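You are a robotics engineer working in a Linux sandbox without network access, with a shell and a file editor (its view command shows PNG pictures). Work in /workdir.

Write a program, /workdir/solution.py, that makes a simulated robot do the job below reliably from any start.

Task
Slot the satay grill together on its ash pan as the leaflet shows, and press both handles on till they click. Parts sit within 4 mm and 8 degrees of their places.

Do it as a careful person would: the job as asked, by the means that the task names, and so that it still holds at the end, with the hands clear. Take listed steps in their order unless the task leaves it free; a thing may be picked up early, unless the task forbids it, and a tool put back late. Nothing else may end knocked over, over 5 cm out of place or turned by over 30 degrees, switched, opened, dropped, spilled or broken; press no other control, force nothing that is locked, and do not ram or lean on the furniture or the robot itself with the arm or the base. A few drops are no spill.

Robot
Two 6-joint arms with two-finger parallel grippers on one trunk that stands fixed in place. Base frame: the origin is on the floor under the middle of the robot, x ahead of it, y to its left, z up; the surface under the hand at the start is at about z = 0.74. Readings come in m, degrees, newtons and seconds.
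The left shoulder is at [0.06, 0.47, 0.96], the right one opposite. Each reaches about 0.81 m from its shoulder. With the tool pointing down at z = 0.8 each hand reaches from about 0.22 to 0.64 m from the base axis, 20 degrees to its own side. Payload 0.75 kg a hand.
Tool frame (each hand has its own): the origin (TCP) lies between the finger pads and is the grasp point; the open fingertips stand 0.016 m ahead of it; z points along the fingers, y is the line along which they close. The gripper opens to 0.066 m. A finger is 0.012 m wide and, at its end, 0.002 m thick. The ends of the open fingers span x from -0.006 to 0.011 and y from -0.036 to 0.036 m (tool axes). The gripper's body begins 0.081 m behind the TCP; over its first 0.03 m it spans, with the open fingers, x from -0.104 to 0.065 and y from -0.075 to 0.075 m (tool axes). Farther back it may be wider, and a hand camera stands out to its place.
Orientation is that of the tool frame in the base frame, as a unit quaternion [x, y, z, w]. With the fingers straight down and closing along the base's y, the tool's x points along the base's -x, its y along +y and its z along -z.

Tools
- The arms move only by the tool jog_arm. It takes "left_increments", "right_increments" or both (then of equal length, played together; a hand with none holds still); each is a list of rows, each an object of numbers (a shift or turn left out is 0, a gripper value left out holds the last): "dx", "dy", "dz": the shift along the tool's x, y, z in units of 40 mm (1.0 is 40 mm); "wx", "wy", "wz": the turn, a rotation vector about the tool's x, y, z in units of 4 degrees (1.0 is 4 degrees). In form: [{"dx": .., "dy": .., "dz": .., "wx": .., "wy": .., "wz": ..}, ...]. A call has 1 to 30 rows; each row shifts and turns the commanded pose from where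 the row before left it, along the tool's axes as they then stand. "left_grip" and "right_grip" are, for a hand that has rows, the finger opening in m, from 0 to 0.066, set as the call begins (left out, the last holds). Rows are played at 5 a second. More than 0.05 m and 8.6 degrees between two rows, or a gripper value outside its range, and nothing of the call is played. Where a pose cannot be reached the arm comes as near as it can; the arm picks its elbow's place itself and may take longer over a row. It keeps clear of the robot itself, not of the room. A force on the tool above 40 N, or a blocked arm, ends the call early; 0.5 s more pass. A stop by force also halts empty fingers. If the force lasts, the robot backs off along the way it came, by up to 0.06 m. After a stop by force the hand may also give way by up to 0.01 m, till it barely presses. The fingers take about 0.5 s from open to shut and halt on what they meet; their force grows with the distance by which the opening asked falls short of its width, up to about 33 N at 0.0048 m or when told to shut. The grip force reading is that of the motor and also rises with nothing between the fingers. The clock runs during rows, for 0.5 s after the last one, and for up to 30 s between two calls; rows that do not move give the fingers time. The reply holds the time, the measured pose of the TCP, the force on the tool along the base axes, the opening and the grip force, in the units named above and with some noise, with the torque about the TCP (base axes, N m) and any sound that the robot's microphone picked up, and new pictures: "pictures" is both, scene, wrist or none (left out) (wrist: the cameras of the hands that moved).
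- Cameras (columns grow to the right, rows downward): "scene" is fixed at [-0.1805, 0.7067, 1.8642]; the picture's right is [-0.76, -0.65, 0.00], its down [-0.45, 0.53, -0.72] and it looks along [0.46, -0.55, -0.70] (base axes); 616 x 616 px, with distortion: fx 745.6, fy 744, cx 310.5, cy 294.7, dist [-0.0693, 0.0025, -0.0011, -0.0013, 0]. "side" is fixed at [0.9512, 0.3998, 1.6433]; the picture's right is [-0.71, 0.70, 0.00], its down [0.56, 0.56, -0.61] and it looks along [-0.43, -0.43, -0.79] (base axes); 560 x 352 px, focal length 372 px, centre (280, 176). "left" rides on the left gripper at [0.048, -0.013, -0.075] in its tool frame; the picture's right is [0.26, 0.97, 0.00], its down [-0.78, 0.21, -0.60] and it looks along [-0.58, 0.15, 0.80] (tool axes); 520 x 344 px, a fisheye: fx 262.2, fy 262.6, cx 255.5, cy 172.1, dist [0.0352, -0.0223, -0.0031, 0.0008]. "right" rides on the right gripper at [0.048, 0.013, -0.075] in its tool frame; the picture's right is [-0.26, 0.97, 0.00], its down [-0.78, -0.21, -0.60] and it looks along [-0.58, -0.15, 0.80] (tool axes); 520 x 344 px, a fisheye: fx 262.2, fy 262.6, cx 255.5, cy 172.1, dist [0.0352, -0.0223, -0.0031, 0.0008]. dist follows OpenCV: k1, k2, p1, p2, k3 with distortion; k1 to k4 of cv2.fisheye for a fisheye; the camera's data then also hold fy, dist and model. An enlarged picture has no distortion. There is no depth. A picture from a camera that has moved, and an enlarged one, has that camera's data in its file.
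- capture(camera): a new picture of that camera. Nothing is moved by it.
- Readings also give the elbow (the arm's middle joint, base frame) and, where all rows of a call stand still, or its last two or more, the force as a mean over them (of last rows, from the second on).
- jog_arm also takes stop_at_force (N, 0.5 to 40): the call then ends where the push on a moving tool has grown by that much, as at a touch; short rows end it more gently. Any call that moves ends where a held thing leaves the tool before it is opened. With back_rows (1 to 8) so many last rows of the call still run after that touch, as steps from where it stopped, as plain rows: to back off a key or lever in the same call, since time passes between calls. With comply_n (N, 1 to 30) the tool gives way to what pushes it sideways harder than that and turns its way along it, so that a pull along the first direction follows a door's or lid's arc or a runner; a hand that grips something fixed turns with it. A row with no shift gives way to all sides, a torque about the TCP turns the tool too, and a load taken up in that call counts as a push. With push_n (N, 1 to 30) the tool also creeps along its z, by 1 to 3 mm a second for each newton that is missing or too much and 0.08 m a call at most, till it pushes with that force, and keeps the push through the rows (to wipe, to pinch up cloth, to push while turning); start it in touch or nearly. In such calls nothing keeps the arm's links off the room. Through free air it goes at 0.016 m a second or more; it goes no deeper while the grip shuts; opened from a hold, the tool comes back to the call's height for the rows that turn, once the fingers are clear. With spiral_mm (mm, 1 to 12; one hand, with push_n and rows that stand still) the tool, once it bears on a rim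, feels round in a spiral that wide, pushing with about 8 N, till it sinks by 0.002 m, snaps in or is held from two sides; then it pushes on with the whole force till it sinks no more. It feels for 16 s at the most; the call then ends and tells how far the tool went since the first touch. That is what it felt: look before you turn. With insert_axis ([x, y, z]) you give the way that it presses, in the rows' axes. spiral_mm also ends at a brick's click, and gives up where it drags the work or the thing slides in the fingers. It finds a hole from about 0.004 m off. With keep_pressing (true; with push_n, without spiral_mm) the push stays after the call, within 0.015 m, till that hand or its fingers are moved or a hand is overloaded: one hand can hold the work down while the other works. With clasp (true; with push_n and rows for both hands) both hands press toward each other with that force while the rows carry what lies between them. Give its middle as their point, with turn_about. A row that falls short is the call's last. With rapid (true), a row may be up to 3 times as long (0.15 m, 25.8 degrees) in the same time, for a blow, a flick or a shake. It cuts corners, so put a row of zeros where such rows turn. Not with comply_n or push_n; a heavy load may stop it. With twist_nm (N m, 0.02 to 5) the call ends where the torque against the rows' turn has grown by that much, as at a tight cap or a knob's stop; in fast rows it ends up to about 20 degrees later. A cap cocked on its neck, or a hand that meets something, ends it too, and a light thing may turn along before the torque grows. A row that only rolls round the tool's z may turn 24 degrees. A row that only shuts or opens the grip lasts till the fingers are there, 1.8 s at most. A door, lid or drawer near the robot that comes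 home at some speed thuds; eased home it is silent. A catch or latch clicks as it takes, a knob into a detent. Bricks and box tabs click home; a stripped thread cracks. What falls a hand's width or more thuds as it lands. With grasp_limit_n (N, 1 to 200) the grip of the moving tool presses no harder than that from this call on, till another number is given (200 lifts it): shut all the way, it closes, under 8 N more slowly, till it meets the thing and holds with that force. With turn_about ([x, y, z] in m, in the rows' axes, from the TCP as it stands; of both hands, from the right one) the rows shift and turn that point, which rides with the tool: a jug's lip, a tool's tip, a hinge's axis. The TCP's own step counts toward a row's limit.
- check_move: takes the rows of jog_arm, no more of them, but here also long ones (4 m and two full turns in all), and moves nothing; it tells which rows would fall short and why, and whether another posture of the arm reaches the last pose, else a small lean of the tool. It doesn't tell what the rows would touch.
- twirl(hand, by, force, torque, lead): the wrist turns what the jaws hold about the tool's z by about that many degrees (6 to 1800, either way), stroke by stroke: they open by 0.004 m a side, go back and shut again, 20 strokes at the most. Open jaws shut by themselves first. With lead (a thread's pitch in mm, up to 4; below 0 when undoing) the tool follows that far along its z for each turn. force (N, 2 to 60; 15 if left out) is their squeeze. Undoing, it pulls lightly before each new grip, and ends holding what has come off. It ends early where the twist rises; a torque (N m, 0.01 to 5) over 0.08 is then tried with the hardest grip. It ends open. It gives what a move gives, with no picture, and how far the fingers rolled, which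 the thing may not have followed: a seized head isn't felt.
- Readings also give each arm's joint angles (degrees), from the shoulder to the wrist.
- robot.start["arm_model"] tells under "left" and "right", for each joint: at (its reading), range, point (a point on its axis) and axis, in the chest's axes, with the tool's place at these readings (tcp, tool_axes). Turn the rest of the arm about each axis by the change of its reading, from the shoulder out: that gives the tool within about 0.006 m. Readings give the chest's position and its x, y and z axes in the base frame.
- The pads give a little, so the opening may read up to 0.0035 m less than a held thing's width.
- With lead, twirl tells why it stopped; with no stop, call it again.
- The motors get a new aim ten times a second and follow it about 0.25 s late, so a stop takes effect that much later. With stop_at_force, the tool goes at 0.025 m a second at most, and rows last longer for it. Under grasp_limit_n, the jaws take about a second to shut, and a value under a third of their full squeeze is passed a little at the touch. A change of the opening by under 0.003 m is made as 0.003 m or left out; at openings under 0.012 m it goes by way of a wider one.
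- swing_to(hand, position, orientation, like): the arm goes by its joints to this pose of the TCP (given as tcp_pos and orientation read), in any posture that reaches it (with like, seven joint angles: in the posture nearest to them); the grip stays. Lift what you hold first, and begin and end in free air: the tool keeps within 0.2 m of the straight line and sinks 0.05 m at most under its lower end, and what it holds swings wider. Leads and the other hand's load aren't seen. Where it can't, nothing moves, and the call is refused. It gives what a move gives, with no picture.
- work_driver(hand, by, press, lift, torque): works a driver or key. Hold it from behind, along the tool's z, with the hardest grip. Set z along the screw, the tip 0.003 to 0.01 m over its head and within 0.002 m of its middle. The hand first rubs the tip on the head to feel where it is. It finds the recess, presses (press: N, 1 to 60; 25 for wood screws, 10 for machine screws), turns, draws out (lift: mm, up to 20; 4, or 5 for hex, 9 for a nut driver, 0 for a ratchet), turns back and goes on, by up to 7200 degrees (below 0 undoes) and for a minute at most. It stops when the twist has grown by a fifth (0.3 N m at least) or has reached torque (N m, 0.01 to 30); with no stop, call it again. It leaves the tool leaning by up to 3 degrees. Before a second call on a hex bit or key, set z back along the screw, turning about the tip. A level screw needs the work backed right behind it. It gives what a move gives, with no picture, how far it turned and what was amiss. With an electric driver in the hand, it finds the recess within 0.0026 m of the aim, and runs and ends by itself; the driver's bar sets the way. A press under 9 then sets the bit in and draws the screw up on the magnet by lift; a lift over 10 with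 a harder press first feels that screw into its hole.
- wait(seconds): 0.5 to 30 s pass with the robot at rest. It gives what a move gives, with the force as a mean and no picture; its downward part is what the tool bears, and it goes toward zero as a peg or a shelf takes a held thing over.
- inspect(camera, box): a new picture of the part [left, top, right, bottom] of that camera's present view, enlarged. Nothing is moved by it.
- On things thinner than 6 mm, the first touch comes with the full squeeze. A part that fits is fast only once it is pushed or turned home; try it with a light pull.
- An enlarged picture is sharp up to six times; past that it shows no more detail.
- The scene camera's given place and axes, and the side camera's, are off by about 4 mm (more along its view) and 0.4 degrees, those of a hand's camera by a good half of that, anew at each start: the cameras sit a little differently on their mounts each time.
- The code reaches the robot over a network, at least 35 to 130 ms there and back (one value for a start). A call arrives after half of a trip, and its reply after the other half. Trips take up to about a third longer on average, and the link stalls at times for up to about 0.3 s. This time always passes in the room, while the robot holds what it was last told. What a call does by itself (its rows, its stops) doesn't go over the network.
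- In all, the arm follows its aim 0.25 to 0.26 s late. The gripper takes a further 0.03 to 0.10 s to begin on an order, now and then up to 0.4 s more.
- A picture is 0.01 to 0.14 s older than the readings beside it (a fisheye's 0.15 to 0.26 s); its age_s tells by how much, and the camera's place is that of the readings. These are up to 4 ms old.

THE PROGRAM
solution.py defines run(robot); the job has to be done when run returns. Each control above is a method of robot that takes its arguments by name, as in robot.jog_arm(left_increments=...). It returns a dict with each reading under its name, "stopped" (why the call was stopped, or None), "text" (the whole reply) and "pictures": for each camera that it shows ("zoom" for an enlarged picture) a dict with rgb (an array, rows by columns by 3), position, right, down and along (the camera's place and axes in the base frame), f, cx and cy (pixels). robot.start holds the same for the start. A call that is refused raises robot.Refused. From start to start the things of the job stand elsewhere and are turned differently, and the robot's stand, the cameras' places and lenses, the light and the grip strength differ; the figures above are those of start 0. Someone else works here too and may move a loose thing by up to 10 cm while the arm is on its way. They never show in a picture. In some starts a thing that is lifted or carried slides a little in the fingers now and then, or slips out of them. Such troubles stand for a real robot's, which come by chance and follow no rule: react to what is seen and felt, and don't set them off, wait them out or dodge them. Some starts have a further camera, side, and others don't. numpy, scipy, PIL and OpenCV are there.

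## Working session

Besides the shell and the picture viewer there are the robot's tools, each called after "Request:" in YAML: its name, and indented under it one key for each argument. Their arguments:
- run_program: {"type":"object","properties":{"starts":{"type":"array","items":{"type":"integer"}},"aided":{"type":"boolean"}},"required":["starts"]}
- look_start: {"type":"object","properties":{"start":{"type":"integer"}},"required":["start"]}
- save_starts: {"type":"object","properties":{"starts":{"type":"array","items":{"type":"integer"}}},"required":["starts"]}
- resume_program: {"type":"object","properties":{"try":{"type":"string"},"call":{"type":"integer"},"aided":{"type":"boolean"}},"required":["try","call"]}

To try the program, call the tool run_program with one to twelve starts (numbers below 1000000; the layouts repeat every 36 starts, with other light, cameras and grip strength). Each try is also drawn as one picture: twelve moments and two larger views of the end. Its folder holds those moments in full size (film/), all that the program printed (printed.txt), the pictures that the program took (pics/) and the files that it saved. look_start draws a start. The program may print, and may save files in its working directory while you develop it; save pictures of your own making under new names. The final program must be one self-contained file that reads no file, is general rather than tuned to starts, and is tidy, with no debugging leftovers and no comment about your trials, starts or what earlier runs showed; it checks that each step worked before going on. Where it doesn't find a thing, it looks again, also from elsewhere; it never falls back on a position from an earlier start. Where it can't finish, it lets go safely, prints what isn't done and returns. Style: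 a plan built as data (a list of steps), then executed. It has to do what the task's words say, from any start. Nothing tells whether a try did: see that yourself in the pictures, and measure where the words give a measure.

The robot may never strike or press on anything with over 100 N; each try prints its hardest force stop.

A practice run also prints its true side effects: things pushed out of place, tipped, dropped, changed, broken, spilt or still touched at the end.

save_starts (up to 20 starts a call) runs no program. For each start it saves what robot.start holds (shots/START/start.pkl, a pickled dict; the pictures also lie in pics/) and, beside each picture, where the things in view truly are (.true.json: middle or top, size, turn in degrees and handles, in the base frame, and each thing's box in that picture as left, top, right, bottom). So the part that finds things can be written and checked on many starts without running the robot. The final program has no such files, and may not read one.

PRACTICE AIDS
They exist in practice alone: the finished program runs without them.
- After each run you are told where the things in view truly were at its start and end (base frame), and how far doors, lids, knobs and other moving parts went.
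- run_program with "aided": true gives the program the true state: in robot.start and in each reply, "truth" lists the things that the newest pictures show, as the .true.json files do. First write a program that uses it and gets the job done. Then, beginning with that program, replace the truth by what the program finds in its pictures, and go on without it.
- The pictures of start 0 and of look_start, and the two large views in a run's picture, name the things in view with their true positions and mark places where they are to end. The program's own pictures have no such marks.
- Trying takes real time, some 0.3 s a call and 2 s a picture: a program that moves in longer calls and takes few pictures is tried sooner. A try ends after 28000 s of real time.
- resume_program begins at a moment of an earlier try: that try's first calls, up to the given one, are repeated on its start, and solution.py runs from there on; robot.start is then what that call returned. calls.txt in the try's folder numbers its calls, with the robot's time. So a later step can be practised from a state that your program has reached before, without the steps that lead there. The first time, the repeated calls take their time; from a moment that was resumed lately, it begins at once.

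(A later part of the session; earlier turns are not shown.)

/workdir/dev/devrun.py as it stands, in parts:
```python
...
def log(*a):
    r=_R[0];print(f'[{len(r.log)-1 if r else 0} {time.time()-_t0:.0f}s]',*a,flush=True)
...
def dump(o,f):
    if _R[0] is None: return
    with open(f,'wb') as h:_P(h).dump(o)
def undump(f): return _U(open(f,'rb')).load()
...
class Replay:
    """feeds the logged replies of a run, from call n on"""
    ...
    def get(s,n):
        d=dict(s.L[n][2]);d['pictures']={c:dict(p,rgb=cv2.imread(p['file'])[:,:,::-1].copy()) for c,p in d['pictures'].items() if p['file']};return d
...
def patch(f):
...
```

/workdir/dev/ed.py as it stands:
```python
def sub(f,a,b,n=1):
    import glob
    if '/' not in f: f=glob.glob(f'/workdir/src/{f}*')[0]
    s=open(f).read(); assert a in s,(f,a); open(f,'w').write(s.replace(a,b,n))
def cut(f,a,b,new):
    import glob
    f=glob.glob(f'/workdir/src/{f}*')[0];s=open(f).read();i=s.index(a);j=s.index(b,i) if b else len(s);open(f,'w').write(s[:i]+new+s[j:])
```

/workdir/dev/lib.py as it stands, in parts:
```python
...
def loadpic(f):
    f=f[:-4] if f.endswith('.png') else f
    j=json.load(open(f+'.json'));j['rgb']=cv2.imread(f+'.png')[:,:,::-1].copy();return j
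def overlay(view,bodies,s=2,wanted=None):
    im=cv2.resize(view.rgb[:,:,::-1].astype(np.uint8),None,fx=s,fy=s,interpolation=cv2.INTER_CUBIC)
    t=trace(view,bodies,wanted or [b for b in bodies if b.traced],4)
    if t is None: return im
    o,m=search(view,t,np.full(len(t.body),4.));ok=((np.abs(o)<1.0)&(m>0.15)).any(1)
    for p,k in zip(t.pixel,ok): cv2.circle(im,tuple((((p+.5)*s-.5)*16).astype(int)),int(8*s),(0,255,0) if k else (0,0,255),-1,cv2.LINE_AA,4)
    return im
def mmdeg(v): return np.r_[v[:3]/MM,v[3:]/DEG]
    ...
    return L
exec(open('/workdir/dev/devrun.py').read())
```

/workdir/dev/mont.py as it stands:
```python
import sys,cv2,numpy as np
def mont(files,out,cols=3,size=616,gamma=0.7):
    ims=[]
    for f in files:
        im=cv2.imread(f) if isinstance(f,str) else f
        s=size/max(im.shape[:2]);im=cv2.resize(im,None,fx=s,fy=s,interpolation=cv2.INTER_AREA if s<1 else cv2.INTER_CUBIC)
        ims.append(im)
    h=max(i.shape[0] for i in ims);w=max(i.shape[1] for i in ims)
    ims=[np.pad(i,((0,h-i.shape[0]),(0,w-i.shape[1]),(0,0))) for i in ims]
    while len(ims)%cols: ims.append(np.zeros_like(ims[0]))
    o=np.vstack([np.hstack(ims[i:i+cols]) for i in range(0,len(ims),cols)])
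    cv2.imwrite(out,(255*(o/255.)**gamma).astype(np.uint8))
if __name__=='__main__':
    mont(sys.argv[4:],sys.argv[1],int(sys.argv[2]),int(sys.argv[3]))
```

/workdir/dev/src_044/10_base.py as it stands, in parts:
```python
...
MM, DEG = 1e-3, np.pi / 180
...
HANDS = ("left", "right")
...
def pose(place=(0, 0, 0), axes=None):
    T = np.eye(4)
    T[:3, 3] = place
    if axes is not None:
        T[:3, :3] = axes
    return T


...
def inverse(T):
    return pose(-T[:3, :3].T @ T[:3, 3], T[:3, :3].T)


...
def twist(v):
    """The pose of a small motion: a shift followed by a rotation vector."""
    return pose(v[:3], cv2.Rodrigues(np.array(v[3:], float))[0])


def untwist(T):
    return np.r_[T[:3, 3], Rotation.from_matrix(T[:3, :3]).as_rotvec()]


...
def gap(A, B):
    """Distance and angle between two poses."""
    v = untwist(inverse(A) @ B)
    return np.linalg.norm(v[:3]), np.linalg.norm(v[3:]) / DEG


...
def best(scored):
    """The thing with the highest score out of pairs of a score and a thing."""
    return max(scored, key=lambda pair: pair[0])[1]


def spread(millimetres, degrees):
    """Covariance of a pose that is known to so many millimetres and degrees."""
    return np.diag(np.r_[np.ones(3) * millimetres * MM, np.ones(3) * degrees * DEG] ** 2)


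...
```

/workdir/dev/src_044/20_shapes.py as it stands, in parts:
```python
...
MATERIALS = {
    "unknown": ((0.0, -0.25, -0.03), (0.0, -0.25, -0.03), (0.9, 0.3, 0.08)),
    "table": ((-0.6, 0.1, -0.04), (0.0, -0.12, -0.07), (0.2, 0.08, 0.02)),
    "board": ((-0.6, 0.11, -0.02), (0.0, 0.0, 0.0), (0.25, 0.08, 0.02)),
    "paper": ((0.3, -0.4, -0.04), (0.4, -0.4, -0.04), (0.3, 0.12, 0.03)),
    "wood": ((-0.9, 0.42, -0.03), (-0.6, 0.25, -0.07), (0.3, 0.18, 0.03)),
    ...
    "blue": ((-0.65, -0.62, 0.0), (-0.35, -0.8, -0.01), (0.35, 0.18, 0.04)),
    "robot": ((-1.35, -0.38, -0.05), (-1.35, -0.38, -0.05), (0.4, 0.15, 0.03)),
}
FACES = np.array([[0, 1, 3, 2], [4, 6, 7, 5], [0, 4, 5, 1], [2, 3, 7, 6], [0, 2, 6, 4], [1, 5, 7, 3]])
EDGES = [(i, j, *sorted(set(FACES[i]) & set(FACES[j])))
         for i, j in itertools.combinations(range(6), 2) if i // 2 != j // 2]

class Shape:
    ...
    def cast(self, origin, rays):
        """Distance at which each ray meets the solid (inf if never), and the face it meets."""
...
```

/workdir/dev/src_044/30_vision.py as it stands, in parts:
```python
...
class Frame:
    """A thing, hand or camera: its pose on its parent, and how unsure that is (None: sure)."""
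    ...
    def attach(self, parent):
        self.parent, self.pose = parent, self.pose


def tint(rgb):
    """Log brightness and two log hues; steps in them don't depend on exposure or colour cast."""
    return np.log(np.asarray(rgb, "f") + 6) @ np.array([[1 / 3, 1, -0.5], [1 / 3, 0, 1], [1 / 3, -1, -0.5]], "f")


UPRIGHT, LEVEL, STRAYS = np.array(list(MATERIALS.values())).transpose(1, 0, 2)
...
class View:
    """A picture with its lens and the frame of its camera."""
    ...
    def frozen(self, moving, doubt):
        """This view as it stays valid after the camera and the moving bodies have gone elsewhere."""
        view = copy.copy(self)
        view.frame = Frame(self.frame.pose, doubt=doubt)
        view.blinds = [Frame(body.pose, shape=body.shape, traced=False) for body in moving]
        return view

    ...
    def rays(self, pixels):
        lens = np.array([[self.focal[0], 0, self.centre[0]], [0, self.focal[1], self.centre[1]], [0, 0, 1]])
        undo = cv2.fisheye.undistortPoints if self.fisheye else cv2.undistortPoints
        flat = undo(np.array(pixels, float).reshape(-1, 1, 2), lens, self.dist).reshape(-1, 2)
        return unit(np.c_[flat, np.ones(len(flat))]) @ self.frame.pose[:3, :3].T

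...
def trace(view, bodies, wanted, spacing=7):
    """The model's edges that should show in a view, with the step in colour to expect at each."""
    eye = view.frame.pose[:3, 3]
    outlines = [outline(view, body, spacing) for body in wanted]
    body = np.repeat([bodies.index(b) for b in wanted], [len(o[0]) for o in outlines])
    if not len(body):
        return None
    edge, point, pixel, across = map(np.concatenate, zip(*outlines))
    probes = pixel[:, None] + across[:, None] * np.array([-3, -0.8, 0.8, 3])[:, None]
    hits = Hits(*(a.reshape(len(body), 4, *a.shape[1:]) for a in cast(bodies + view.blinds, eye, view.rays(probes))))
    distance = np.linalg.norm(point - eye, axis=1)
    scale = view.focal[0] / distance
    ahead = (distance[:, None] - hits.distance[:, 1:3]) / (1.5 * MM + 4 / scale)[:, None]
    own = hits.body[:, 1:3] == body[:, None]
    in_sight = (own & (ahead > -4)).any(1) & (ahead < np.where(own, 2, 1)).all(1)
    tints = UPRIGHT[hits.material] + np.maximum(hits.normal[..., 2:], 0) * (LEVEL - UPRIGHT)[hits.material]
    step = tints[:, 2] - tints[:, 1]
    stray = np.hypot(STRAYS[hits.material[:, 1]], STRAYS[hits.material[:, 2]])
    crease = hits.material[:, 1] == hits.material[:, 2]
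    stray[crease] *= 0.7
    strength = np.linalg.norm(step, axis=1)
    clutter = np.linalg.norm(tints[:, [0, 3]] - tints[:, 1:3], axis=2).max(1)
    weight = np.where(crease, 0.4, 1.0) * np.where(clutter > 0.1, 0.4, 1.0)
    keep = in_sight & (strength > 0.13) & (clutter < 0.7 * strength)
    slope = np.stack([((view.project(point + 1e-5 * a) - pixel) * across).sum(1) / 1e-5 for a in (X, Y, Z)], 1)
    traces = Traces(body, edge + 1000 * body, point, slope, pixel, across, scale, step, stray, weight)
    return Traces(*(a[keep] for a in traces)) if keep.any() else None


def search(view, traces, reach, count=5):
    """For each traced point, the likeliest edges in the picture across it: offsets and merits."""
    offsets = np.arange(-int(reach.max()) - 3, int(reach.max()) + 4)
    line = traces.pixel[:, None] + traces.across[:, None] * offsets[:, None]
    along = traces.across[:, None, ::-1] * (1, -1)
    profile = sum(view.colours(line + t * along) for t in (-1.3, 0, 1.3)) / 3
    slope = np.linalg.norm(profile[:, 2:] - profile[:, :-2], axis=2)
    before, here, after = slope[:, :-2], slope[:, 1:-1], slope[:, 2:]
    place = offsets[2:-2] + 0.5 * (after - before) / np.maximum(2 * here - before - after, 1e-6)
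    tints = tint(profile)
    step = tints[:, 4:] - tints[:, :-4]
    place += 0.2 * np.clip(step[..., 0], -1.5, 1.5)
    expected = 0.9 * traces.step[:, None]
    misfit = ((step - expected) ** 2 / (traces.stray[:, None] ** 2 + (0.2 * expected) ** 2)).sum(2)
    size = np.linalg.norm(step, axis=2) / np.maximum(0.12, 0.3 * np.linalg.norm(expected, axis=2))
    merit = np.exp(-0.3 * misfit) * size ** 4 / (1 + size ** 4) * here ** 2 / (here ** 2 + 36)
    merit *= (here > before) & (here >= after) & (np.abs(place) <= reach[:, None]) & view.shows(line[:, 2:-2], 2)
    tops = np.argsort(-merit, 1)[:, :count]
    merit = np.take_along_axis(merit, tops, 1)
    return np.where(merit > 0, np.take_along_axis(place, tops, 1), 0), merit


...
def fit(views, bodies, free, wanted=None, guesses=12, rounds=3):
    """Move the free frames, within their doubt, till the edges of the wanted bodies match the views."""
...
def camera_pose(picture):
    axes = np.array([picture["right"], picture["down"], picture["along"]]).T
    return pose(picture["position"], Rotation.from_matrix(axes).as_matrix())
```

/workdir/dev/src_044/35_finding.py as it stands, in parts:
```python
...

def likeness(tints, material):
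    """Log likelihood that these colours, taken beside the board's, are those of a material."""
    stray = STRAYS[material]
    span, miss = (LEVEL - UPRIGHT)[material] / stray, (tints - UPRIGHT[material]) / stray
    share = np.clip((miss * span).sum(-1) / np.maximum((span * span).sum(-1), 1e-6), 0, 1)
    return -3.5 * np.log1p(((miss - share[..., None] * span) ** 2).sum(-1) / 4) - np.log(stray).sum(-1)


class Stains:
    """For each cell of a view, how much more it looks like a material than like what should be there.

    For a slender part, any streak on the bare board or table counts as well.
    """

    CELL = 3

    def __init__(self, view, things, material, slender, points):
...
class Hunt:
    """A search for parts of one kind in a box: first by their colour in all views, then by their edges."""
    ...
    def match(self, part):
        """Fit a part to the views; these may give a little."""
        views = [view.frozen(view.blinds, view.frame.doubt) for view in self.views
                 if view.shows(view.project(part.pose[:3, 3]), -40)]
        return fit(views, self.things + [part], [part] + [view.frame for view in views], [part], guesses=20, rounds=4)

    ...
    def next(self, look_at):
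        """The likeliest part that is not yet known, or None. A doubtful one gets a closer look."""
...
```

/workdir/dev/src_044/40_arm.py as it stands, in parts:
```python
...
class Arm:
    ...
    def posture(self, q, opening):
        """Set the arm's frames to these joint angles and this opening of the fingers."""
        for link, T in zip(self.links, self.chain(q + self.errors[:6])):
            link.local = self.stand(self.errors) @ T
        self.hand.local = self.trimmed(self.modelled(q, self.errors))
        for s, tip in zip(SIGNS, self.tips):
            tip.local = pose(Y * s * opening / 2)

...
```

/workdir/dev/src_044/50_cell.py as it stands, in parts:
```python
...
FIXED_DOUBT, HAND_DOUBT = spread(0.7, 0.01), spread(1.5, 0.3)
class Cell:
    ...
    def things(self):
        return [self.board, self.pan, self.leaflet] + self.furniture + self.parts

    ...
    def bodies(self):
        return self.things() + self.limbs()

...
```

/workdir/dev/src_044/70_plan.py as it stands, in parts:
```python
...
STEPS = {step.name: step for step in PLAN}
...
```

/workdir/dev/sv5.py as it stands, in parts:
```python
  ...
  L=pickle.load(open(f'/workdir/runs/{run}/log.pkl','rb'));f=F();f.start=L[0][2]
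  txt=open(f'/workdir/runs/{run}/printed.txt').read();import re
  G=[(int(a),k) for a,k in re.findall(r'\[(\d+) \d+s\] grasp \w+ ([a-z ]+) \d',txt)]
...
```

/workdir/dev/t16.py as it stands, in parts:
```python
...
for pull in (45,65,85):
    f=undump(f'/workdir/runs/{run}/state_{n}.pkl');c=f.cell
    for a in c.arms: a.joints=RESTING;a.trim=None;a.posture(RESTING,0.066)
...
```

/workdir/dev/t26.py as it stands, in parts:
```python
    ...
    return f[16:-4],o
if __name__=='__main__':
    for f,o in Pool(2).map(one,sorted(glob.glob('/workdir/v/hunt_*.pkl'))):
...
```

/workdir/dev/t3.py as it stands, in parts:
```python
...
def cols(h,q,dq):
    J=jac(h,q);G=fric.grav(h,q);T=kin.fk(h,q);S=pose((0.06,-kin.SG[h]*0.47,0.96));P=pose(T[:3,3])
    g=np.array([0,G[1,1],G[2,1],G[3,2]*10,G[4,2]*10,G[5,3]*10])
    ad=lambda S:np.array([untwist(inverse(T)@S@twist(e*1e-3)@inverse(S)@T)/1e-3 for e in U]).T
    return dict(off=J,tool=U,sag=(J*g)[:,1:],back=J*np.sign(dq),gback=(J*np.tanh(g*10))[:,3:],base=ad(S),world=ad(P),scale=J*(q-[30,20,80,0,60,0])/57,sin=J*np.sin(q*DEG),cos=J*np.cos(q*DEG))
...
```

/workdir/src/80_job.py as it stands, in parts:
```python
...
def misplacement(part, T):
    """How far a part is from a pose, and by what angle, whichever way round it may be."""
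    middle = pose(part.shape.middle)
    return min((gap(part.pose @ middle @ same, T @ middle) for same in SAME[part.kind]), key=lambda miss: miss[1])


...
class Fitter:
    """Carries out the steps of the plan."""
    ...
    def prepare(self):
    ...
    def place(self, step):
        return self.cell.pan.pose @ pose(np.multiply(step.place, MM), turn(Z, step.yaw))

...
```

View /workdir/v/a9094.png

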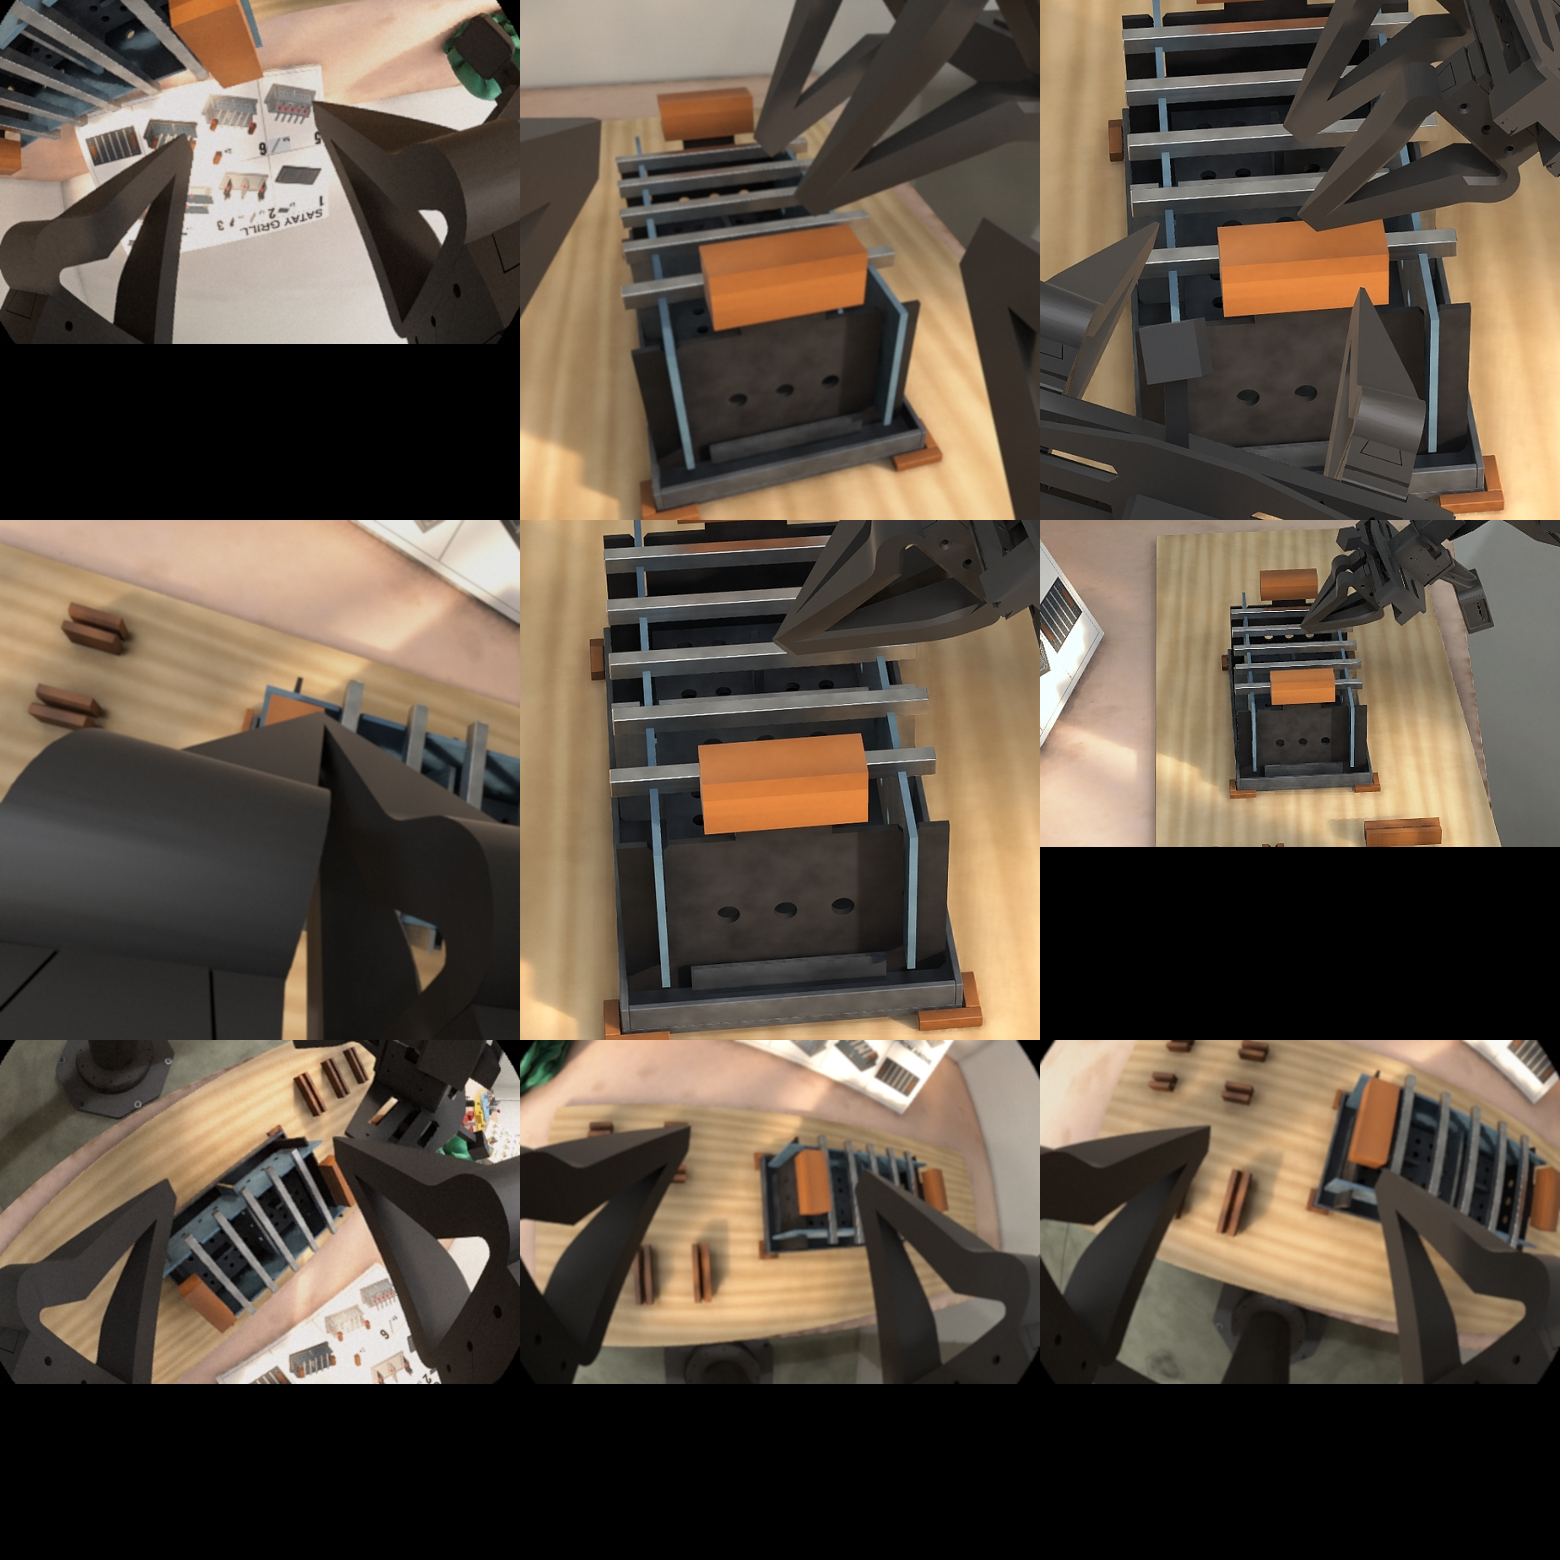

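```bash
cd /workdir; cat runs/045_start9094/printed.txt | head; python3 - <<'E'
L=[l.split() for l in open('runs/045_start9094/calls.txt') if l[0].isdigit()]
s=''.join({'jog_arm':'j','capture':'C','inspect':'i'}.get(l[3],'?') for l in L)
for k in range(700,len(s),100): print(k,s[k:k+100])
E
sed -n 1,60p src/30_vision.py
```

```text
Trying the left handle again: the handle is not seen where it was.
Trying the left handle again: no handle is within reach.
Trying the left handle again: no handle is within reach.
Trying the left handle again: no handle is within reach.
Trying the left handle again: no handle is within reach.
Trying the left handle again: no handle is within reach.
Trying the left handle again: no handle is within reach.
Trying the left handle again: no handle is within reach.
Trouble: no handle is within reach
Not in place: left handle
700 jjiiiiiijjCjjCjjCjjCjiiiiiiiijjCjjCjjCjiiiiiijjCjjCjjCjjCjjCjjiiiiiiiijjjCjjCjjCjjCjiiiiiiiijjCjjCjj
800 CjjCjiiiiiiiijjCjjCjjCjjCjiiiiiiiijjCjjCjjCjjCjiiiiiiiijjCjjCjjCjiiiiiijjCjjCjjCjjCjjiiiiiiiijjCjjCj
900 jCjjCjiiiiiiiijjCjjCjjCjjCjiiiiiiiijjCjjCjjCjjCjiiiiiiiijjCjjCjjCjjCjiiiiiiiijjCjjCjjCjiiiiiijjCjjCj
1000 jCjjCjjiiiiiiiijjCjjCjjCjjCjiiiiiiiijjCjjCjjCjjCjiiiiiiiijjCjjCjjCjjCjiiiiiiiijjCjjCjjCjjCjiiiiiiiij
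1100 jCjjCjjCjiiiiiijjCjjCjjCjjCjjiiiiiiiijjCjjCjjCjjCjiiiiiiiijjCjjCjjCjjCjiiiiiiiijjCjjCjjCjjCjiiiiiiii
1200 jjCjjCjjCjjCjiiiiiiiijjCjjCjjCjiiiiiijjCjjCjjCjjCjjiiiiiiiijjCjjCjjCjjCjiiiiiiiijjCjjCjjCjjCjiiiiiii
1300 ijjCjjCjjCjjCjiiiiiiiijjCjjCjjCjjCjiiiiiiiijjCjjCjjCjiiiiiijjCjjCjjCjjCjjiiiiiiiijjCjjCjjCjjCjiiiiii
1400 iijjCjjCjjCjjCjiiiiiiiijjCjjCjjCjjCjiiiiiiiijjCjjCjjCjjCjiiiiiiiijjCjjCjjCjiiiiiijjCjjCjjCjjCjjiiiii
1500 iiijjCjjCjjCjjCjiiiiiiiijjCjjCjjCjjCjiiiiiiiijjCjjCjjCjjCjiiiiiiiijjCjjCjjCjjCjiiiiiiiijjCjjCjjCjiii
1600 iiijjCjjCjjCjjCjjiiiiiiiijjCjjCjjCjjCjiiiiiiiijjCjjCjjCjjCjiiiiiiiijjCjjCjjCjjCjiiiiiiiijjCjjCjjCjjC
1700 jiiiiiiiijjCjjCjjCjiiiiiijjCjjCjjCjjCjjiiiiiiiijjCjjCjjCjjCjiiiiiiiijjCjjCjjCjjCjiiiiiiii
# ----------------------------------------------------------------------------- seeing

class Frame:
    """A thing, hand or camera: its pose on its parent, and how unsure that is (None: sure)."""

    def __init__(self, local, parent=None, shape=None, doubt=None, kind=None, traced=True):
        self.local, self.parent, self.shape, self.doubt, self.kind = local, parent, shape, doubt, kind
        self.traced = traced
        self.seen, self.match = 0, 0.0

    @property
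    def pose(self):
        return self.local if self.parent is None else self.parent.pose @ self.local

    @pose.setter
    def pose(self, T):
        self.local = T if self.parent is None else inverse(self.parent.pose) @ T

    def lineage(self):
        return [self] + ([] if self.parent is None else self.parent.lineage())

    def attach(self, parent):
        self.parent, self.pose = parent, self.pose


def tint(rgb):
    """Log brightness and two log hues; steps in them don't depend on exposure or colour cast."""
    return np.log(np.asarray(rgb, "f") + 6) @ np.array([[1 / 3, 1, -0.5], [1 / 3, 0, 1], [1 / 3, -1, -0.5]], "f")


UPRIGHT, LEVEL, STRAYS = np.array(list(MATERIALS.values())).transpose(1, 0, 2)
Hits = namedtuple("Hits", "distance body face material normal")
Traces = namedtuple("Traces", "body edge point slope pixel across scale step stray weight")


class View:
    """A picture with its lens and the frame of its camera."""

    def __init__(self, picture, frame):
        self.rgb, self.frame = np.asarray(picture["rgb"], "f"), frame
        self.focal = np.array([picture["f"], picture.get("fy", picture["f"])])
        self.centre = np.array([picture["cx"], picture["cy"]]) - 0.5
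        self.dist = np.array(picture.get("dist", np.zeros(5)), float)
        self.fisheye = picture.get("model") == "fisheye"
        self.size = np.array(self.rgb.shape[1::-1])
        self.blinds, self.seen, self.match = [], 0, 0.0

    def frozen(self, moving, doubt):
        """This view as it stays valid after the camera and the moving bodies have gone elsewhere."""
        view = copy.copy(self)
        view.frame = Frame(self.frame.pose, doubt=doubt)
        view.blinds = [Frame(body.pose, shape=body.shape, traced=False) for body in moving]
        return view

    def project(self, points):
        """Pixels of points in the base frame; those outside the lens's field land far away."""
        x, y, z = np.moveaxis(apply(inverse(self.frame.pose), points), -1, 0)
        k, r = self.dist, np.hypot(x, y) + 1e-12
        angle = np.arctan2(r, z)
        if self.fisheye:
```

```bash
cd /workdir; python3 - <<'E'
import glob,re,numpy as np,collections
D=collections.defaultdict(list)
for f in glob.glob('runs/0[24]*/printed.txt'):
    for l in open(f):
        m=re.search(r'see ([a-z ]+) (\d+) ([\d.]+) ',l)
        if m: D[m[1]].append((float(m[3]),int(m[2]),f.split('/')[1],l[1:l.index(' ')]))
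for k,v in D.items():
    a=np.array([x[0] for x in v]);print(k,len(a),np.quantile(a,[.005,.02,.1,.5]).round(2),[(x[0],x[1],x[2][:3]+x[2][9:],x[3]) for x in sorted(v)[:8]])
E
ls runs/044_start179 | head -8; ls runs/044_start179/*.pkl | wc -l; ls -d runs/0[24]*/log.pkl | wc -l; nproc; free -g | head -2; df -h . | tail -1
```

```text
end plate 868 [0.67 0.77 0.83 0.89] [(0.35, 181, '0214', '120'), (0.55, 59, '02338', '62'), (0.58, 47, '02420', '71'), (0.59, 78, '029144', '65'), (0.66, 28, '02316', '108'), (0.69, 42, '027112', '99'), (0.7, 82, '029152', '76'), (0.71, 144, '0223', '102')]
dividing plate 383 [0.57 0.64 0.68 0.77] [(0.54, 65, '0226', '207'), (0.56, 82, '02422', '198'), (0.57, 87, '02543', '337'), (0.62, 75, '02112', '194'), (0.63, 66, '02674', '174'), (0.63, 69, '02546', '202'), (0.64, 69, '0219', '195'), (0.64, 71, '0216', '193')]
side plate 755 [0.75 0.79 0.83 0.89] [(0.67, 42, '029166', '230'), (0.72, 71, '02422', '251'), (0.74, 62, '02658', '278'), (0.74, 63, '02558', '394'), (0.75, 76, '02644', '240'), (0.75, 112, '02682', '246'), (0.76, 76, '02344', '393'), (0.76, 107, '02554', '224')]
grate 932 [0.14 0.56 0.69 0.82] [(0.02, 81, '02348', '417'), (0.02, 84, '02576', '361'), (0.03, 67, '029152', '342'), (0.05, 72, '02781', '288'), (0.13, 25, '02678', '376'), (0.14, 62, '02553', '322'), (0.16, 83, '0216', '362'), (0.23, 27, '02216', '369')]
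bar 1570 [0.35 0.61 0.72 0.81] [(0.01, 16, '02210', '363'), (0.1, 36, '02423', '458'), (0.14, 36, '02110', '460'), (0.23, 45, '029152', '509'), (0.27, 34, '02345', '636'), (0.33, 42, '02345', '608'), (0.34, 17, '0215', '400'), (0.34, 41, '02345', '620')]
handle 1241 [0.51 0.63 0.73 0.88] [(0.0, 48, '02650', '651'), (0.0, 52, '02516', '709'), (0.01, 23, '0215', '555'), (0.01, 48, '02779', '532'), (0.02, 50, '044122', '634'), (0.21, 34, '02420', '606'), (0.5, 38, '02794', '656'), (0.53, 34, '02794', '647')]
kitting board 35 [0.78 0.78 0.78 0.83] [(0.78, 97, '044183', '186'), (0.78, 135, '02575', '189'), (0.78, 136, '02542', '210'), (0.78, 137, '02342', '232'), (0.78, 147, '02794', '213'), (0.79, 111, '02576', '186'), (0.79, 131, '02658', '189'), (0.79, 132, '02558', '191')]
calls.txt
film
film.png
log.pkl
o0060_stock.jpg
o0065_end_plate.jpg
o0079_end_plate.jpg
o0093_end_plate.jpg
42
100
2
               total        used        free      shared  buff/cache   available
Mem:               3           0           3           0           0           3
/dev/vda        252G   26G   56G  32% /
```

```bash
cd /workdir; cat > dev/t60.py <<'E'
import sys;sys.path.insert(0,'/workdir/dev')
from lib import *
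import lib
def cases(run):
    out=[]
    for l in open(f'/workdir/runs/{run}/printed.txt'):
        m=re.match(r'\[(\d+) .*PLACED (\w+ handle)',l)
        if m and os.path.exists(f'/workdir/runs/{run}/state_{m[1]}.pkl'): out.append((int(m[1]),m[2]))
    return out
def load(run,n,R=None):
    f=undump(f'/workdir/runs/{run}/state_{n}.pkl');patch(f);R=R or Replay(run);views=[]
    while R.L[n][0] in('capture','inspect'):
        cam=R.L[n][1]['camera'];p=list(R.get(n)['pictures'].values())[0];v=View(p,f.cell.cameras[cam])
        if cam not in HANDS: v=v.frozen([],FIXED_DOUBT)
        v.name=cam;views.insert(0,v);n-=1
    return f,views
def colours(v,bodies,part):
    g=np.stack(np.meshgrid(np.arange(4,v.size[0]-4,4),np.arange(4,v.size[1]-4,4)),-1).astype(float);sh=g.shape[:2];g=g.reshape(-1,2)
    h=cast(bodies,v.frame.pose[:3,3],v.rays(g));t=tint(v.colours(g));names=np.array(list(MATERIALS))[h.material]
    def med(m):
        m=cv2.erode(m.reshape(sh).astype('B'),np.ones((3,3))).ravel()>0
        return np.median(t[m],0) if m.sum()>8 else np.full(3,np.nan)
    b=med((names=='board')&(h.normal[:,2]>.9));own=h.body==bodies.index(part);up=h.normal[:,2]
    return np.array([b,med(own&(up>.9))-b,med(own&(up<.1))-b]+[med((names==k)&(up<.1))-b for k in('steel','black','blue')]+[med((names=='bright')&(up>.9))-b,med(names=='robot')-b])
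if __name__=='__main__':
    out=[]
    for run in sorted(r.split('/')[-2] for r in glob.glob('/workdir/runs/0[24]*/log.pkl')):
        if run[:3] in('020','021','040','041','042','043'): continue
        try:
            c=cases(run)
            if not c: continue
            R=Replay(run)
            for n,name in dict((b,(a,b)) for a,b in c[::-1]).values():
                f,views=load(run,n,R);part=min((p for p in f.cell.parts if p.kind=='handle'),key=lambda p:gap(p.pose,f.place(STEPS[name]))[0])
                for v in views: out.append((run,n,name,v.name,colours(v,f.cell.bodies(),part)))
        except Exception as e: print(run,repr(e))
    pickle.dump(out,open('/workdir/v/cols.pkl','wb'))
    A=np.array([o[4] for o in out]);print(len(A))
    for k,nm in enumerate('board htop hside steel black blue bright robot'.split()):
        print(nm,np.nanquantile(A[:,k],[.01,.16,.5,.84,.99],axis=0).T.round(2).tolist())
E
time python3 dev/t60.py 2>&1 | tail -20; grep -n "wood=" src/*.py
```

```text
029_start152 error("OpenCV(4.12.0) /io/opencv/modules/imgproc/src/imgwarp.cpp:1821: error: (-215:Assertion failed) ((map1.type() == CV_32FC2 || map1.type() == CV_16SC2) && map2.empty()) || (map1.type() == CV_32FC1 && map2.type() == CV_32FC1) in function 'remap'\n")
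029_start157 error("OpenCV(4.12.0) /io/opencv/modules/imgproc/src/imgwarp.cpp:1821: error: (-215:Assertion failed) ((map1.type() == CV_32FC2 || map1.type() == CV_16SC2) && map2.empty()) || (map1.type() == CV_32FC1 && map2.type() == CV_32FC1) in function 'remap'\n")
029_start161 error("OpenCV(4.12.0) /io/opencv/modules/imgproc/src/imgwarp.cpp:1821: error: (-215:Assertion failed) ((map1.type() == CV_32FC2 || map1.type() == CV_16SC2) && map2.empty()) || (map1.type() == CV_32FC1 && map2.type() == CV_32FC1) in function 'remap'\n")
029_start166 error("OpenCV(4.12.0) /io/opencv/modules/imgproc/src/imgwarp.cpp:1821: error: (-215:Assertion failed) ((map1.type() == CV_32FC2 || map1.type() == CV_16SC2) && map2.empty()) || (map1.type() == CV_32FC1 && map2.type() == CV_32FC1) in function 'remap'\n")
044_start122 error("OpenCV(4.12.0) /io/opencv/modules/imgproc/src/imgwarp.cpp:1821: error: (-215:Assertion failed) ((map1.type() == CV_32FC2 || map1.type() == CV_16SC2) && map2.empty()) || (map1.type() == CV_32FC1 && map2.type() == CV_32FC1) in function 'remap'\n")
044_start179 error("OpenCV(4.12.0) /io/opencv/modules/imgproc/src/imgwarp.cpp:1821: error: (-215:Assertion failed) ((map1.type() == CV_32FC2 || map1.type() == CV_16SC2) && map2.empty()) || (map1.type() == CV_32FC1 && map2.type() == CV_32FC1) in function 'remap'\n")
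044_start183 error("OpenCV(4.12.0) /io/opencv/modules/imgproc/src/imgwarp.cpp:1821: error: (-215:Assertion failed) ((map1.type() == CV_32FC2 || map1.type() == CV_16SC2) && map2.empty()) || (map1.type() == CV_32FC1 && map2.type() == CV_32FC1) in function 'remap'\n")
044_start184 error("OpenCV(4.12.0) /io/opencv/modules/imgproc/src/imgwarp.cpp:1821: error: (-215:Assertion failed) ((map1.type() == CV_32FC2 || map1.type() == CV_16SC2) && map2.empty()) || (map1.type() == CV_32FC1 && map2.type() == CV_32FC1) in function 'remap'\n")
044_start200 error("OpenCV(4.12.0) /io/opencv/modules/imgproc/src/imgwarp.cpp:1821: error: (-215:Assertion failed) ((map1.type() == CV_32FC2 || map1.type() == CV_16SC2) && map2.empty()) || (map1.type() == CV_32FC1 && map2.type() == CV_32FC1) in function 'remap'\n")
044_start207 error("OpenCV(4.12.0) /io/opencv/modules/imgproc/src/imgwarp.cpp:1821: error: (-215:Assertion failed) ((map1.type() == CV_32FC2 || map1.type() == CV_16SC2) && map2.empty()) || (map1.type() == CV_32FC1 && map2.type() == CV_32FC1) in function 'remap'\n")
044_start211 error("OpenCV(4.12.0) /io/opencv/modules/imgproc/src/imgwarp.cpp:1821: error: (-215:Assertion failed) ((map1.type() == CV_32FC2 || map1.type() == CV_16SC2) && map2.empty()) || (map1.type() == CV_32FC1 && map2.type() == CV_32FC1) in function 'remap'\n")
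044_start215 error("OpenCV(4.12.0) /io/opencv/modules/imgproc/src/imgwarp.cpp:1821: error: (-215:Assertion failed) ((map1.type() == CV_32FC2 || map1.type() == CV_16SC2) && map2.empty()) || (map1.type() == CV_32FC1 && map2.type() == CV_32FC1) in function 'remap'\n")
044_start219 error("OpenCV(4.12.0) /io/opencv/modules/imgproc/src/imgwarp.cpp:1821: error: (-215:Assertion failed) ((map1.type() == CV_32FC2 || map1.type() == CV_16SC2) && map2.empty()) || (map1.type() == CV_32FC1 && map2.type() == CV_32FC1) in function 'remap'\n")
044_start251 error("OpenCV(4.12.0) /io/opencv/modules/imgproc/src/imgwarp.cpp:1821: error: (-215:Assertion failed) ((map1.type() == CV_32FC2 || map1.type() == CV_16SC2) && map2.empty()) || (map1.type() == CV_32FC1 && map2.type() == CV_32FC1) in function 'remap'\n")
0
Traceback (most recent call last):
  File "/workdir/dev/t60.py", line 40, in <module>
    print(nm,np.nanquantile(A[:,k],[.01,.16,.5,.84,.99],axis=0).T.round(2).tolist())
                            ~^^^^^
IndexError: too many indices for array: array is 1-dimensional, but 2 were indexed
src/20_shapes.py:143:    "handle": Shape(wood=[block(about(0, 60), about(0, 22), (0, 24))]),
src/20_shapes.py:164:    wood=[block(about(x, 70), (y + s * 2, y + s * 10), (0, 14)) for _, x, y, yaw in RACKS if not yaw for s in SIGNS]
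real	0m13.685s
user	0m11.497s
sys	0m0.397s
```

```bash
cd /workdir; sed -i 's/t=tint(v.colours(g));/t=tint(v.colours(g.reshape(*sh,2))).reshape(-1,3);/' dev/t60.py; time python3 dev/t60.py 2>&1 | tail -12 | cut -c1-200
```

```text
616
board [[4.68, 4.87, 5.0, 5.15, 5.33], [0.31, 0.39, 0.46, 0.53, 0.62], [0.03, 0.05, 0.07, 0.08, 0.1]]
htop [[-0.95, -0.78, -0.65, -0.54, -0.37], [0.0, 0.19, 0.29, 0.37, 0.45], [-0.09, -0.08, -0.07, -0.05, -0.04]]
hside [[-1.59, -1.3, -0.79, -0.64, -0.45], [-0.13, 0.33, 0.4, 0.5, 0.67], [-0.08, -0.06, -0.05, -0.04, -0.01]]
steel [[-2.48, -1.97, -1.56, -0.91, -0.68], [-0.71, -0.65, -0.45, -0.35, -0.23], [-0.09, -0.07, -0.06, -0.05, -0.03]]
black [[-2.77, -2.39, -1.77, -1.35, -1.05], [-0.61, -0.53, -0.44, -0.33, -0.27], [-0.1, -0.08, -0.07, -0.05, -0.02]]
blue [[-1.84, -1.56, -1.19, -0.83, -0.49], [-0.99, -0.91, -0.76, -0.65, -0.45], [-0.05, -0.04, -0.02, -0.01, 0.02]]
bright [[-0.49, -0.29, -0.12, 0.22, 0.56], [-0.51, -0.43, -0.38, -0.35, -0.31], [-0.08, -0.06, -0.05, -0.04, -0.04]]
robot [[-1.59, -1.35, -1.06, -0.8, -0.5], [-0.42, -0.37, -0.31, -0.26, -0.17], [-0.07, -0.06, -0.06, -0.05, -0.04]]
real	0m54.206s
user	0m51.390s
sys	0m1.332s
```

```bash
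cd /workdir; cat > dev/t61.py <<'E'
import sys;sys.path.insert(0,'/workdir/dev')
from t60 import *
L=[l.split() for l in open('runs/045_start9094/calls.txt') if l[0].isdigit()]
s=''.join({'jog_arm':'j','capture':'C','inspect':'i'}.get(l[3],'?') for l in L);print(s[640:720])
fs=sorted(glob.glob('runs/045_start9094/pics/*.png'),key=lambda f:int(os.path.basename(f).split('_')[0]))
fs=[f for f in fs if not os.path.basename(f).startswith('000')]
idx=[k for k,c in enumerate(s) if c in 'Ci'];print(len(idx),len(fs))
for k,f in zip(idx,fs):
    if 660<k<712: print(k+1,os.path.basename(f),np.round(json.load(open(f[:-4]+'.json'))['position'],2),end=' | ')
print(cases('027_start94'))
E
python3 dev/t61.py
```

```text
jjCiijjjjjjjjjjjjCiiijjjjjjjjCiiijjjjjCiiijjjjiiijjjCjjjCjjCjjiiiiiijjCjjCjjCjjC
862 862
670 721_right.png [0.43 0.03 0.89] | 671 722_zoom.png [0.57 0.22 0.99] | 672 723_zoom.png [0.52 0.68 1.42] | 673 724_zoom.png [0.51 1.37 1.72] | 679 730_right.png [0.43 0.03 0.92] | 680 731_zoom.png [0.57 0.22 0.99] | 681 732_zoom.png [0.52 0.68 1.42] | 682 733_zoom.png [0.51 1.37 1.72] | 687 738_zoom.png [0.5  0.04 1.01] | 688 739_zoom.png [0.52 0.68 1.42] | 689 740_zoom.png [0.51 1.37 1.72] | 693 744_right.png [ 0.4  -0.17  1.08] | 697 749_left.png [0.46 0.16 1.08] | 700 752_left.png [0.46 0.07 1.04] | 703 755_zoom.png [0.52 0.68 1.42] | 704 756_zoom.png [0.51 1.37 1.72] | 705 757_zoom.png [0.52 0.68 1.42] | 706 758_zoom.png [0.51 1.37 1.72] | 707 759_zoom.png [0.52 0.68 1.42] | 708 760_zoom.png [0.51 1.37 1.72] | 711 763_right.png [ 0.47 -0.32  0.97] | [(656, 'right handle'), (673, 'right handle'), (714, 'left handle')]
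```

```bash
cd /workdir; cat > dev/t62.py <<'E'
import sys;sys.path.insert(0,'/workdir/dev')
from t60 import *
f,_=load('027_start94',714);c=f.cell;B=c.things()
part=min((p for p in c.parts if p.kind=='handle'),key=lambda p:gap(p.pose,f.place(STEPS['left handle']))[0])
V=[]
for n in ('739_zoom','740_zoom','744_right','749_left','752_left','755_zoom','756_zoom'):
    p=loadpic(f'runs/045_start9094/pics/{n}');v=View(p,Frame(camera_pose(p)));v.name=n
    if 'zoom' not in n:
        a=c.arms[HANDS.index(n[4:])];a.posture(a.joints,.066);M=inverse(a.camera.pose)
        v.blinds=[Frame(M@b.pose,v.frame,b.shape,traced=False) for b in a.gripper]
    T=v.frame.pose;fo=[];pivot=Frame(c.pan.pose);v.frame.attach(pivot);rng=np.random.default_rng(0)
    for k in range(6 if 'zoom' in n else 40):
        pivot.local=c.pan.pose@twist(rng.normal(0,1,6)*(k>0)*(.012,.012,.004,.02,.02,.03));pivot.doubt=spread(6,1.5);fo.append((fit([v],B,[pivot],guesses=40,rounds=5),pivot.local))
    pivot.local=best(fo);pivot.doubt=spread(1,.3);fit([v],B,[pivot]);v=v.frozen(v.blinds,FIXED_DOUBT if 'zoom' in n else HAND_DOUBT);V.append(v)
    print(n,round(v.seen),round(v.match,2),colours(v,B,part)[:4].round(2).tolist())
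part.doubt=spread(1.5,1.5);fit(V,B,[part],[part]);print(part.seen,part.match,[(round(v.seen),round(v.match,2)) for v in V])
lib._R[0]=1;dump((f,V,part),'v/b9094.pkl')
mont([overlay(v,B,1.25) for v in V[:6]],'v/b9094.jpg',3,650,0.75)
E
python3 dev/t62.py 2>&1 | tail
```

```text
739_zoom 347 0.63 [[4.94, 0.47, 0.06], [-0.16, 0.52, -0.02], [-0.11, 0.71, 0.02], [-0.42, -0.34, -0.06]]
740_zoom 242 0.74 [[4.99, 0.38, 0.06], [-0.24, 0.56, -0.02], [-0.18, 0.73, 0.02], [-0.55, -0.34, -0.06]]
744_right 141 0.67 [[4.85, 0.39, 0.03], [-0.87, 0.37, -0.04], [nan, nan, nan], [nan, nan, nan]]
749_left 171 0.66 [[4.94, 0.43, 0.05], [-0.26, 0.58, -0.02], [nan, nan, nan], [nan, nan, nan]]
752_left 205 0.76 [[4.99, 0.44, 0.05], [-0.3, 0.54, -0.03], [nan, nan, nan], [nan, nan, nan]]
755_zoom 342 0.72 [[5.13, 0.45, 0.06], [-0.31, 0.53, -0.02], [-0.3, 0.72, 0.02], [-0.63, -0.33, -0.06]]
756_zoom 283 0.77 [[5.05, 0.39, 0.06], [-0.27, 0.54, -0.02], [-0.26, 0.72, 0.02], [-0.58, -0.33, -0.06]]
98.09085314685314 0.44259299383436806 [(21, 0.32), (14, 0.31), (4, 0.79), (13, 0.74), (13, 0.59), (19, 0.34), (14, 0.38)]
```

```bash
cd /workdir; python3 - <<'E'
import sys;sys.path.insert(0,'dev')
from ed import *
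sub('20','''    "robot": ((-1.35, -0.38, -0.05), (-1.35, -0.38, -0.05), (0.4, 0.15, 0.03)),
}
''','''    "robot": ((-1.35, -0.38, -0.05), (-1.35, -0.38, -0.05), (0.4, 0.15, 0.03)),
}
# What full sunshine adds to a material's look, and the shares of it that are reckoned with.
GLOWS, SUNSHINE = np.outer([name == "wood" for name in MATERIALS], (0.5, 0.32, 0.07)), (0, 0.5, 1)
''')
sub('30','"body edge point slope pixel across scale step stray weight"','"body edge point slope pixel across scale step glow stray weight"')
sub('30','''    step = tints[:, 2] - tints[:, 1]
''','''    step, glow = tints[:, 2] - tints[:, 1], GLOWS[hits.material[:, 2]] - GLOWS[hits.material[:, 1]]
''')
sub('30','across, scale, step, stray, weight)','across, scale, step, glow, stray, weight)')
sub('30','''    misfit = ((step - expected) ** 2 / (traces.stray[:, None] ** 2 + (0.2 * expected) ** 2)).sum(2)
''','''    variance = traces.stray[:, None] ** 2 + (0.2 * expected) ** 2
    misfit = np.min([((step - expected - s * traces.glow[:, None]) ** 2 / variance).sum(2) + s for s in SUNSHINE], 0)
''')
cut('35','def likeness','class Stains','''def likeness(tints, material):
    """Log likelihood that these colours, taken beside the board's, are those of a material."""
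    stray, misfit = STRAYS[material], np.inf
    span = (LEVEL - UPRIGHT)[material] / stray
    for sunshine in SUNSHINE:
        miss = (tints - (UPRIGHT + sunshine * GLOWS)[material]) / stray
        share = np.clip((miss * span).sum(-1) / np.maximum((span * span).sum(-1), 1e-6), 0, 1)
        misfit = np.minimum(misfit, ((miss - share[..., None] * span) ** 2).sum(-1) + sunshine)
    return -3.5 * np.log1p(misfit / 4) - np.log(stray).sum(-1)


''')
E
cat > dev/t63.py <<'E'
import sys;sys.path.insert(0,'/workdir/dev')
from t60 import *
f,V,part=undump('v/b9094.pkl');c=f.cell;B=c.things()
part.doubt=spread(1.5,1.5);fit(V,B,[part],[part]);print(part.seen,part.match,[(round(v.seen),round(v.match,2)) for v in V],mmdeg(untwist(inverse(c.pan.pose)@part.pose)))
c.parts.remove(part);m=part.pose[:3,3]
h=Hunt('handle',V[2:],c.things(),np.r_[m[:2]-.2,.738],np.r_[m[:2]+.24,.875])
for k in range(4):
    p=h.next(lambda pts:V[4])
    print(p and (misplacement(p,part.pose)))
E
python3 dev/t63.py
```

```text
96.92931468531468 0.7791826845567413 [(21, 0.7), (14, 0.88), (4, 0.88), (13, 0.65), (13, 0.67), (18, 0.81), (14, 0.95)] [ -0.38 100.54  94.95  -0.1   -0.05   0.44]
[0 2s]   hunt handle 0.83 [56] 62 0.83 [533.55  26.39 857.77]
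(0.0010870250533014554, 0.3506988704534747)
None
None
None
```

```bash
cd /workdir; cat > dev/t64.py <<'E'
import sys;sys.path.insert(0,'/workdir/dev')
from lib import *
import lib
lib.log=lambda *a:None
for run in sys.argv[1:]:
    n=min(int(f.split('_')[-1][:-4]) for f in glob.glob(f'runs/{run}/state_*.pkl'));old=undump(f'runs/{run}/state_{n}.pkl')
    R=Replay(run);f=Fitter(R)
    try: f.prepare()
    except SystemExit as e: print(e)
    d=[min((misplacement(q,p.pose) for q in f.cell.parts if q.kind==p.kind),default=(9,9)) for p in old.cell.parts]
    print(run,n,R.n,len(f.cell.parts),len(old.cell.parts),'max miss %.2f mm %.2f deg'%(max(x[0] for x in d)/MM,max(x[1] for x in d)),[round(p.match,2) for p in f.cell.parts if p.kind=='handle'],[round(p.match,2) for p in old.cell.parts if p.kind=='handle'],flush=True)
E
(timeout 560 python3 dev/t64.py 044_start{122,179,183,184,200} > v/r1.txt 2>&1 &  timeout 560 python3 dev/t64.py 044_start{207,211,215,219,251} > v/r2.txt 2>&1; wait); cat v/r1.txt v/r2.txt
```

```text
044_start122 60 57 14 14 max miss 1.65 mm 9.38 deg [0.97, 0.88] [0.08, 0.67]
044_start179 60 60 14 14 max miss 0.10 mm 0.05 deg [0.0, 0.0] [0.0, 0.0]
044_start183 57 57 14 14 max miss 0.13 mm 0.06 deg [0.95, 0.96] [0.95, 0.96]
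044_start184 63 60 14 14 max miss 0.45 mm 1.87 deg [0.9, 0.78] [0.0, 0.0]
044_start200 63 63 14 14 max miss 0.19 mm 0.03 deg [0.98, 0.92] [0.98, 0.92]
044_start207 57 57 14 14 max miss 0.03 mm 0.04 deg [0.95, 0.92] [0.95, 0.92]
044_start211 57 57 14 14 max miss 0.41 mm 1.10 deg [0.96, 0.96] [0.96, 0.96]
044_start215 57 57 14 14 max miss 0.09 mm 0.08 deg [0.98, 0.99] [0.99, 0.99]
044_start219 57 57 14 14 max miss 0.09 mm 0.13 deg [0.91, 0.86] [0.91, 0.86]
044_start251 57 57 14 14 max miss 0.08 mm 0.04 deg [0.99, 0.99] [0.99, 0.98]
```

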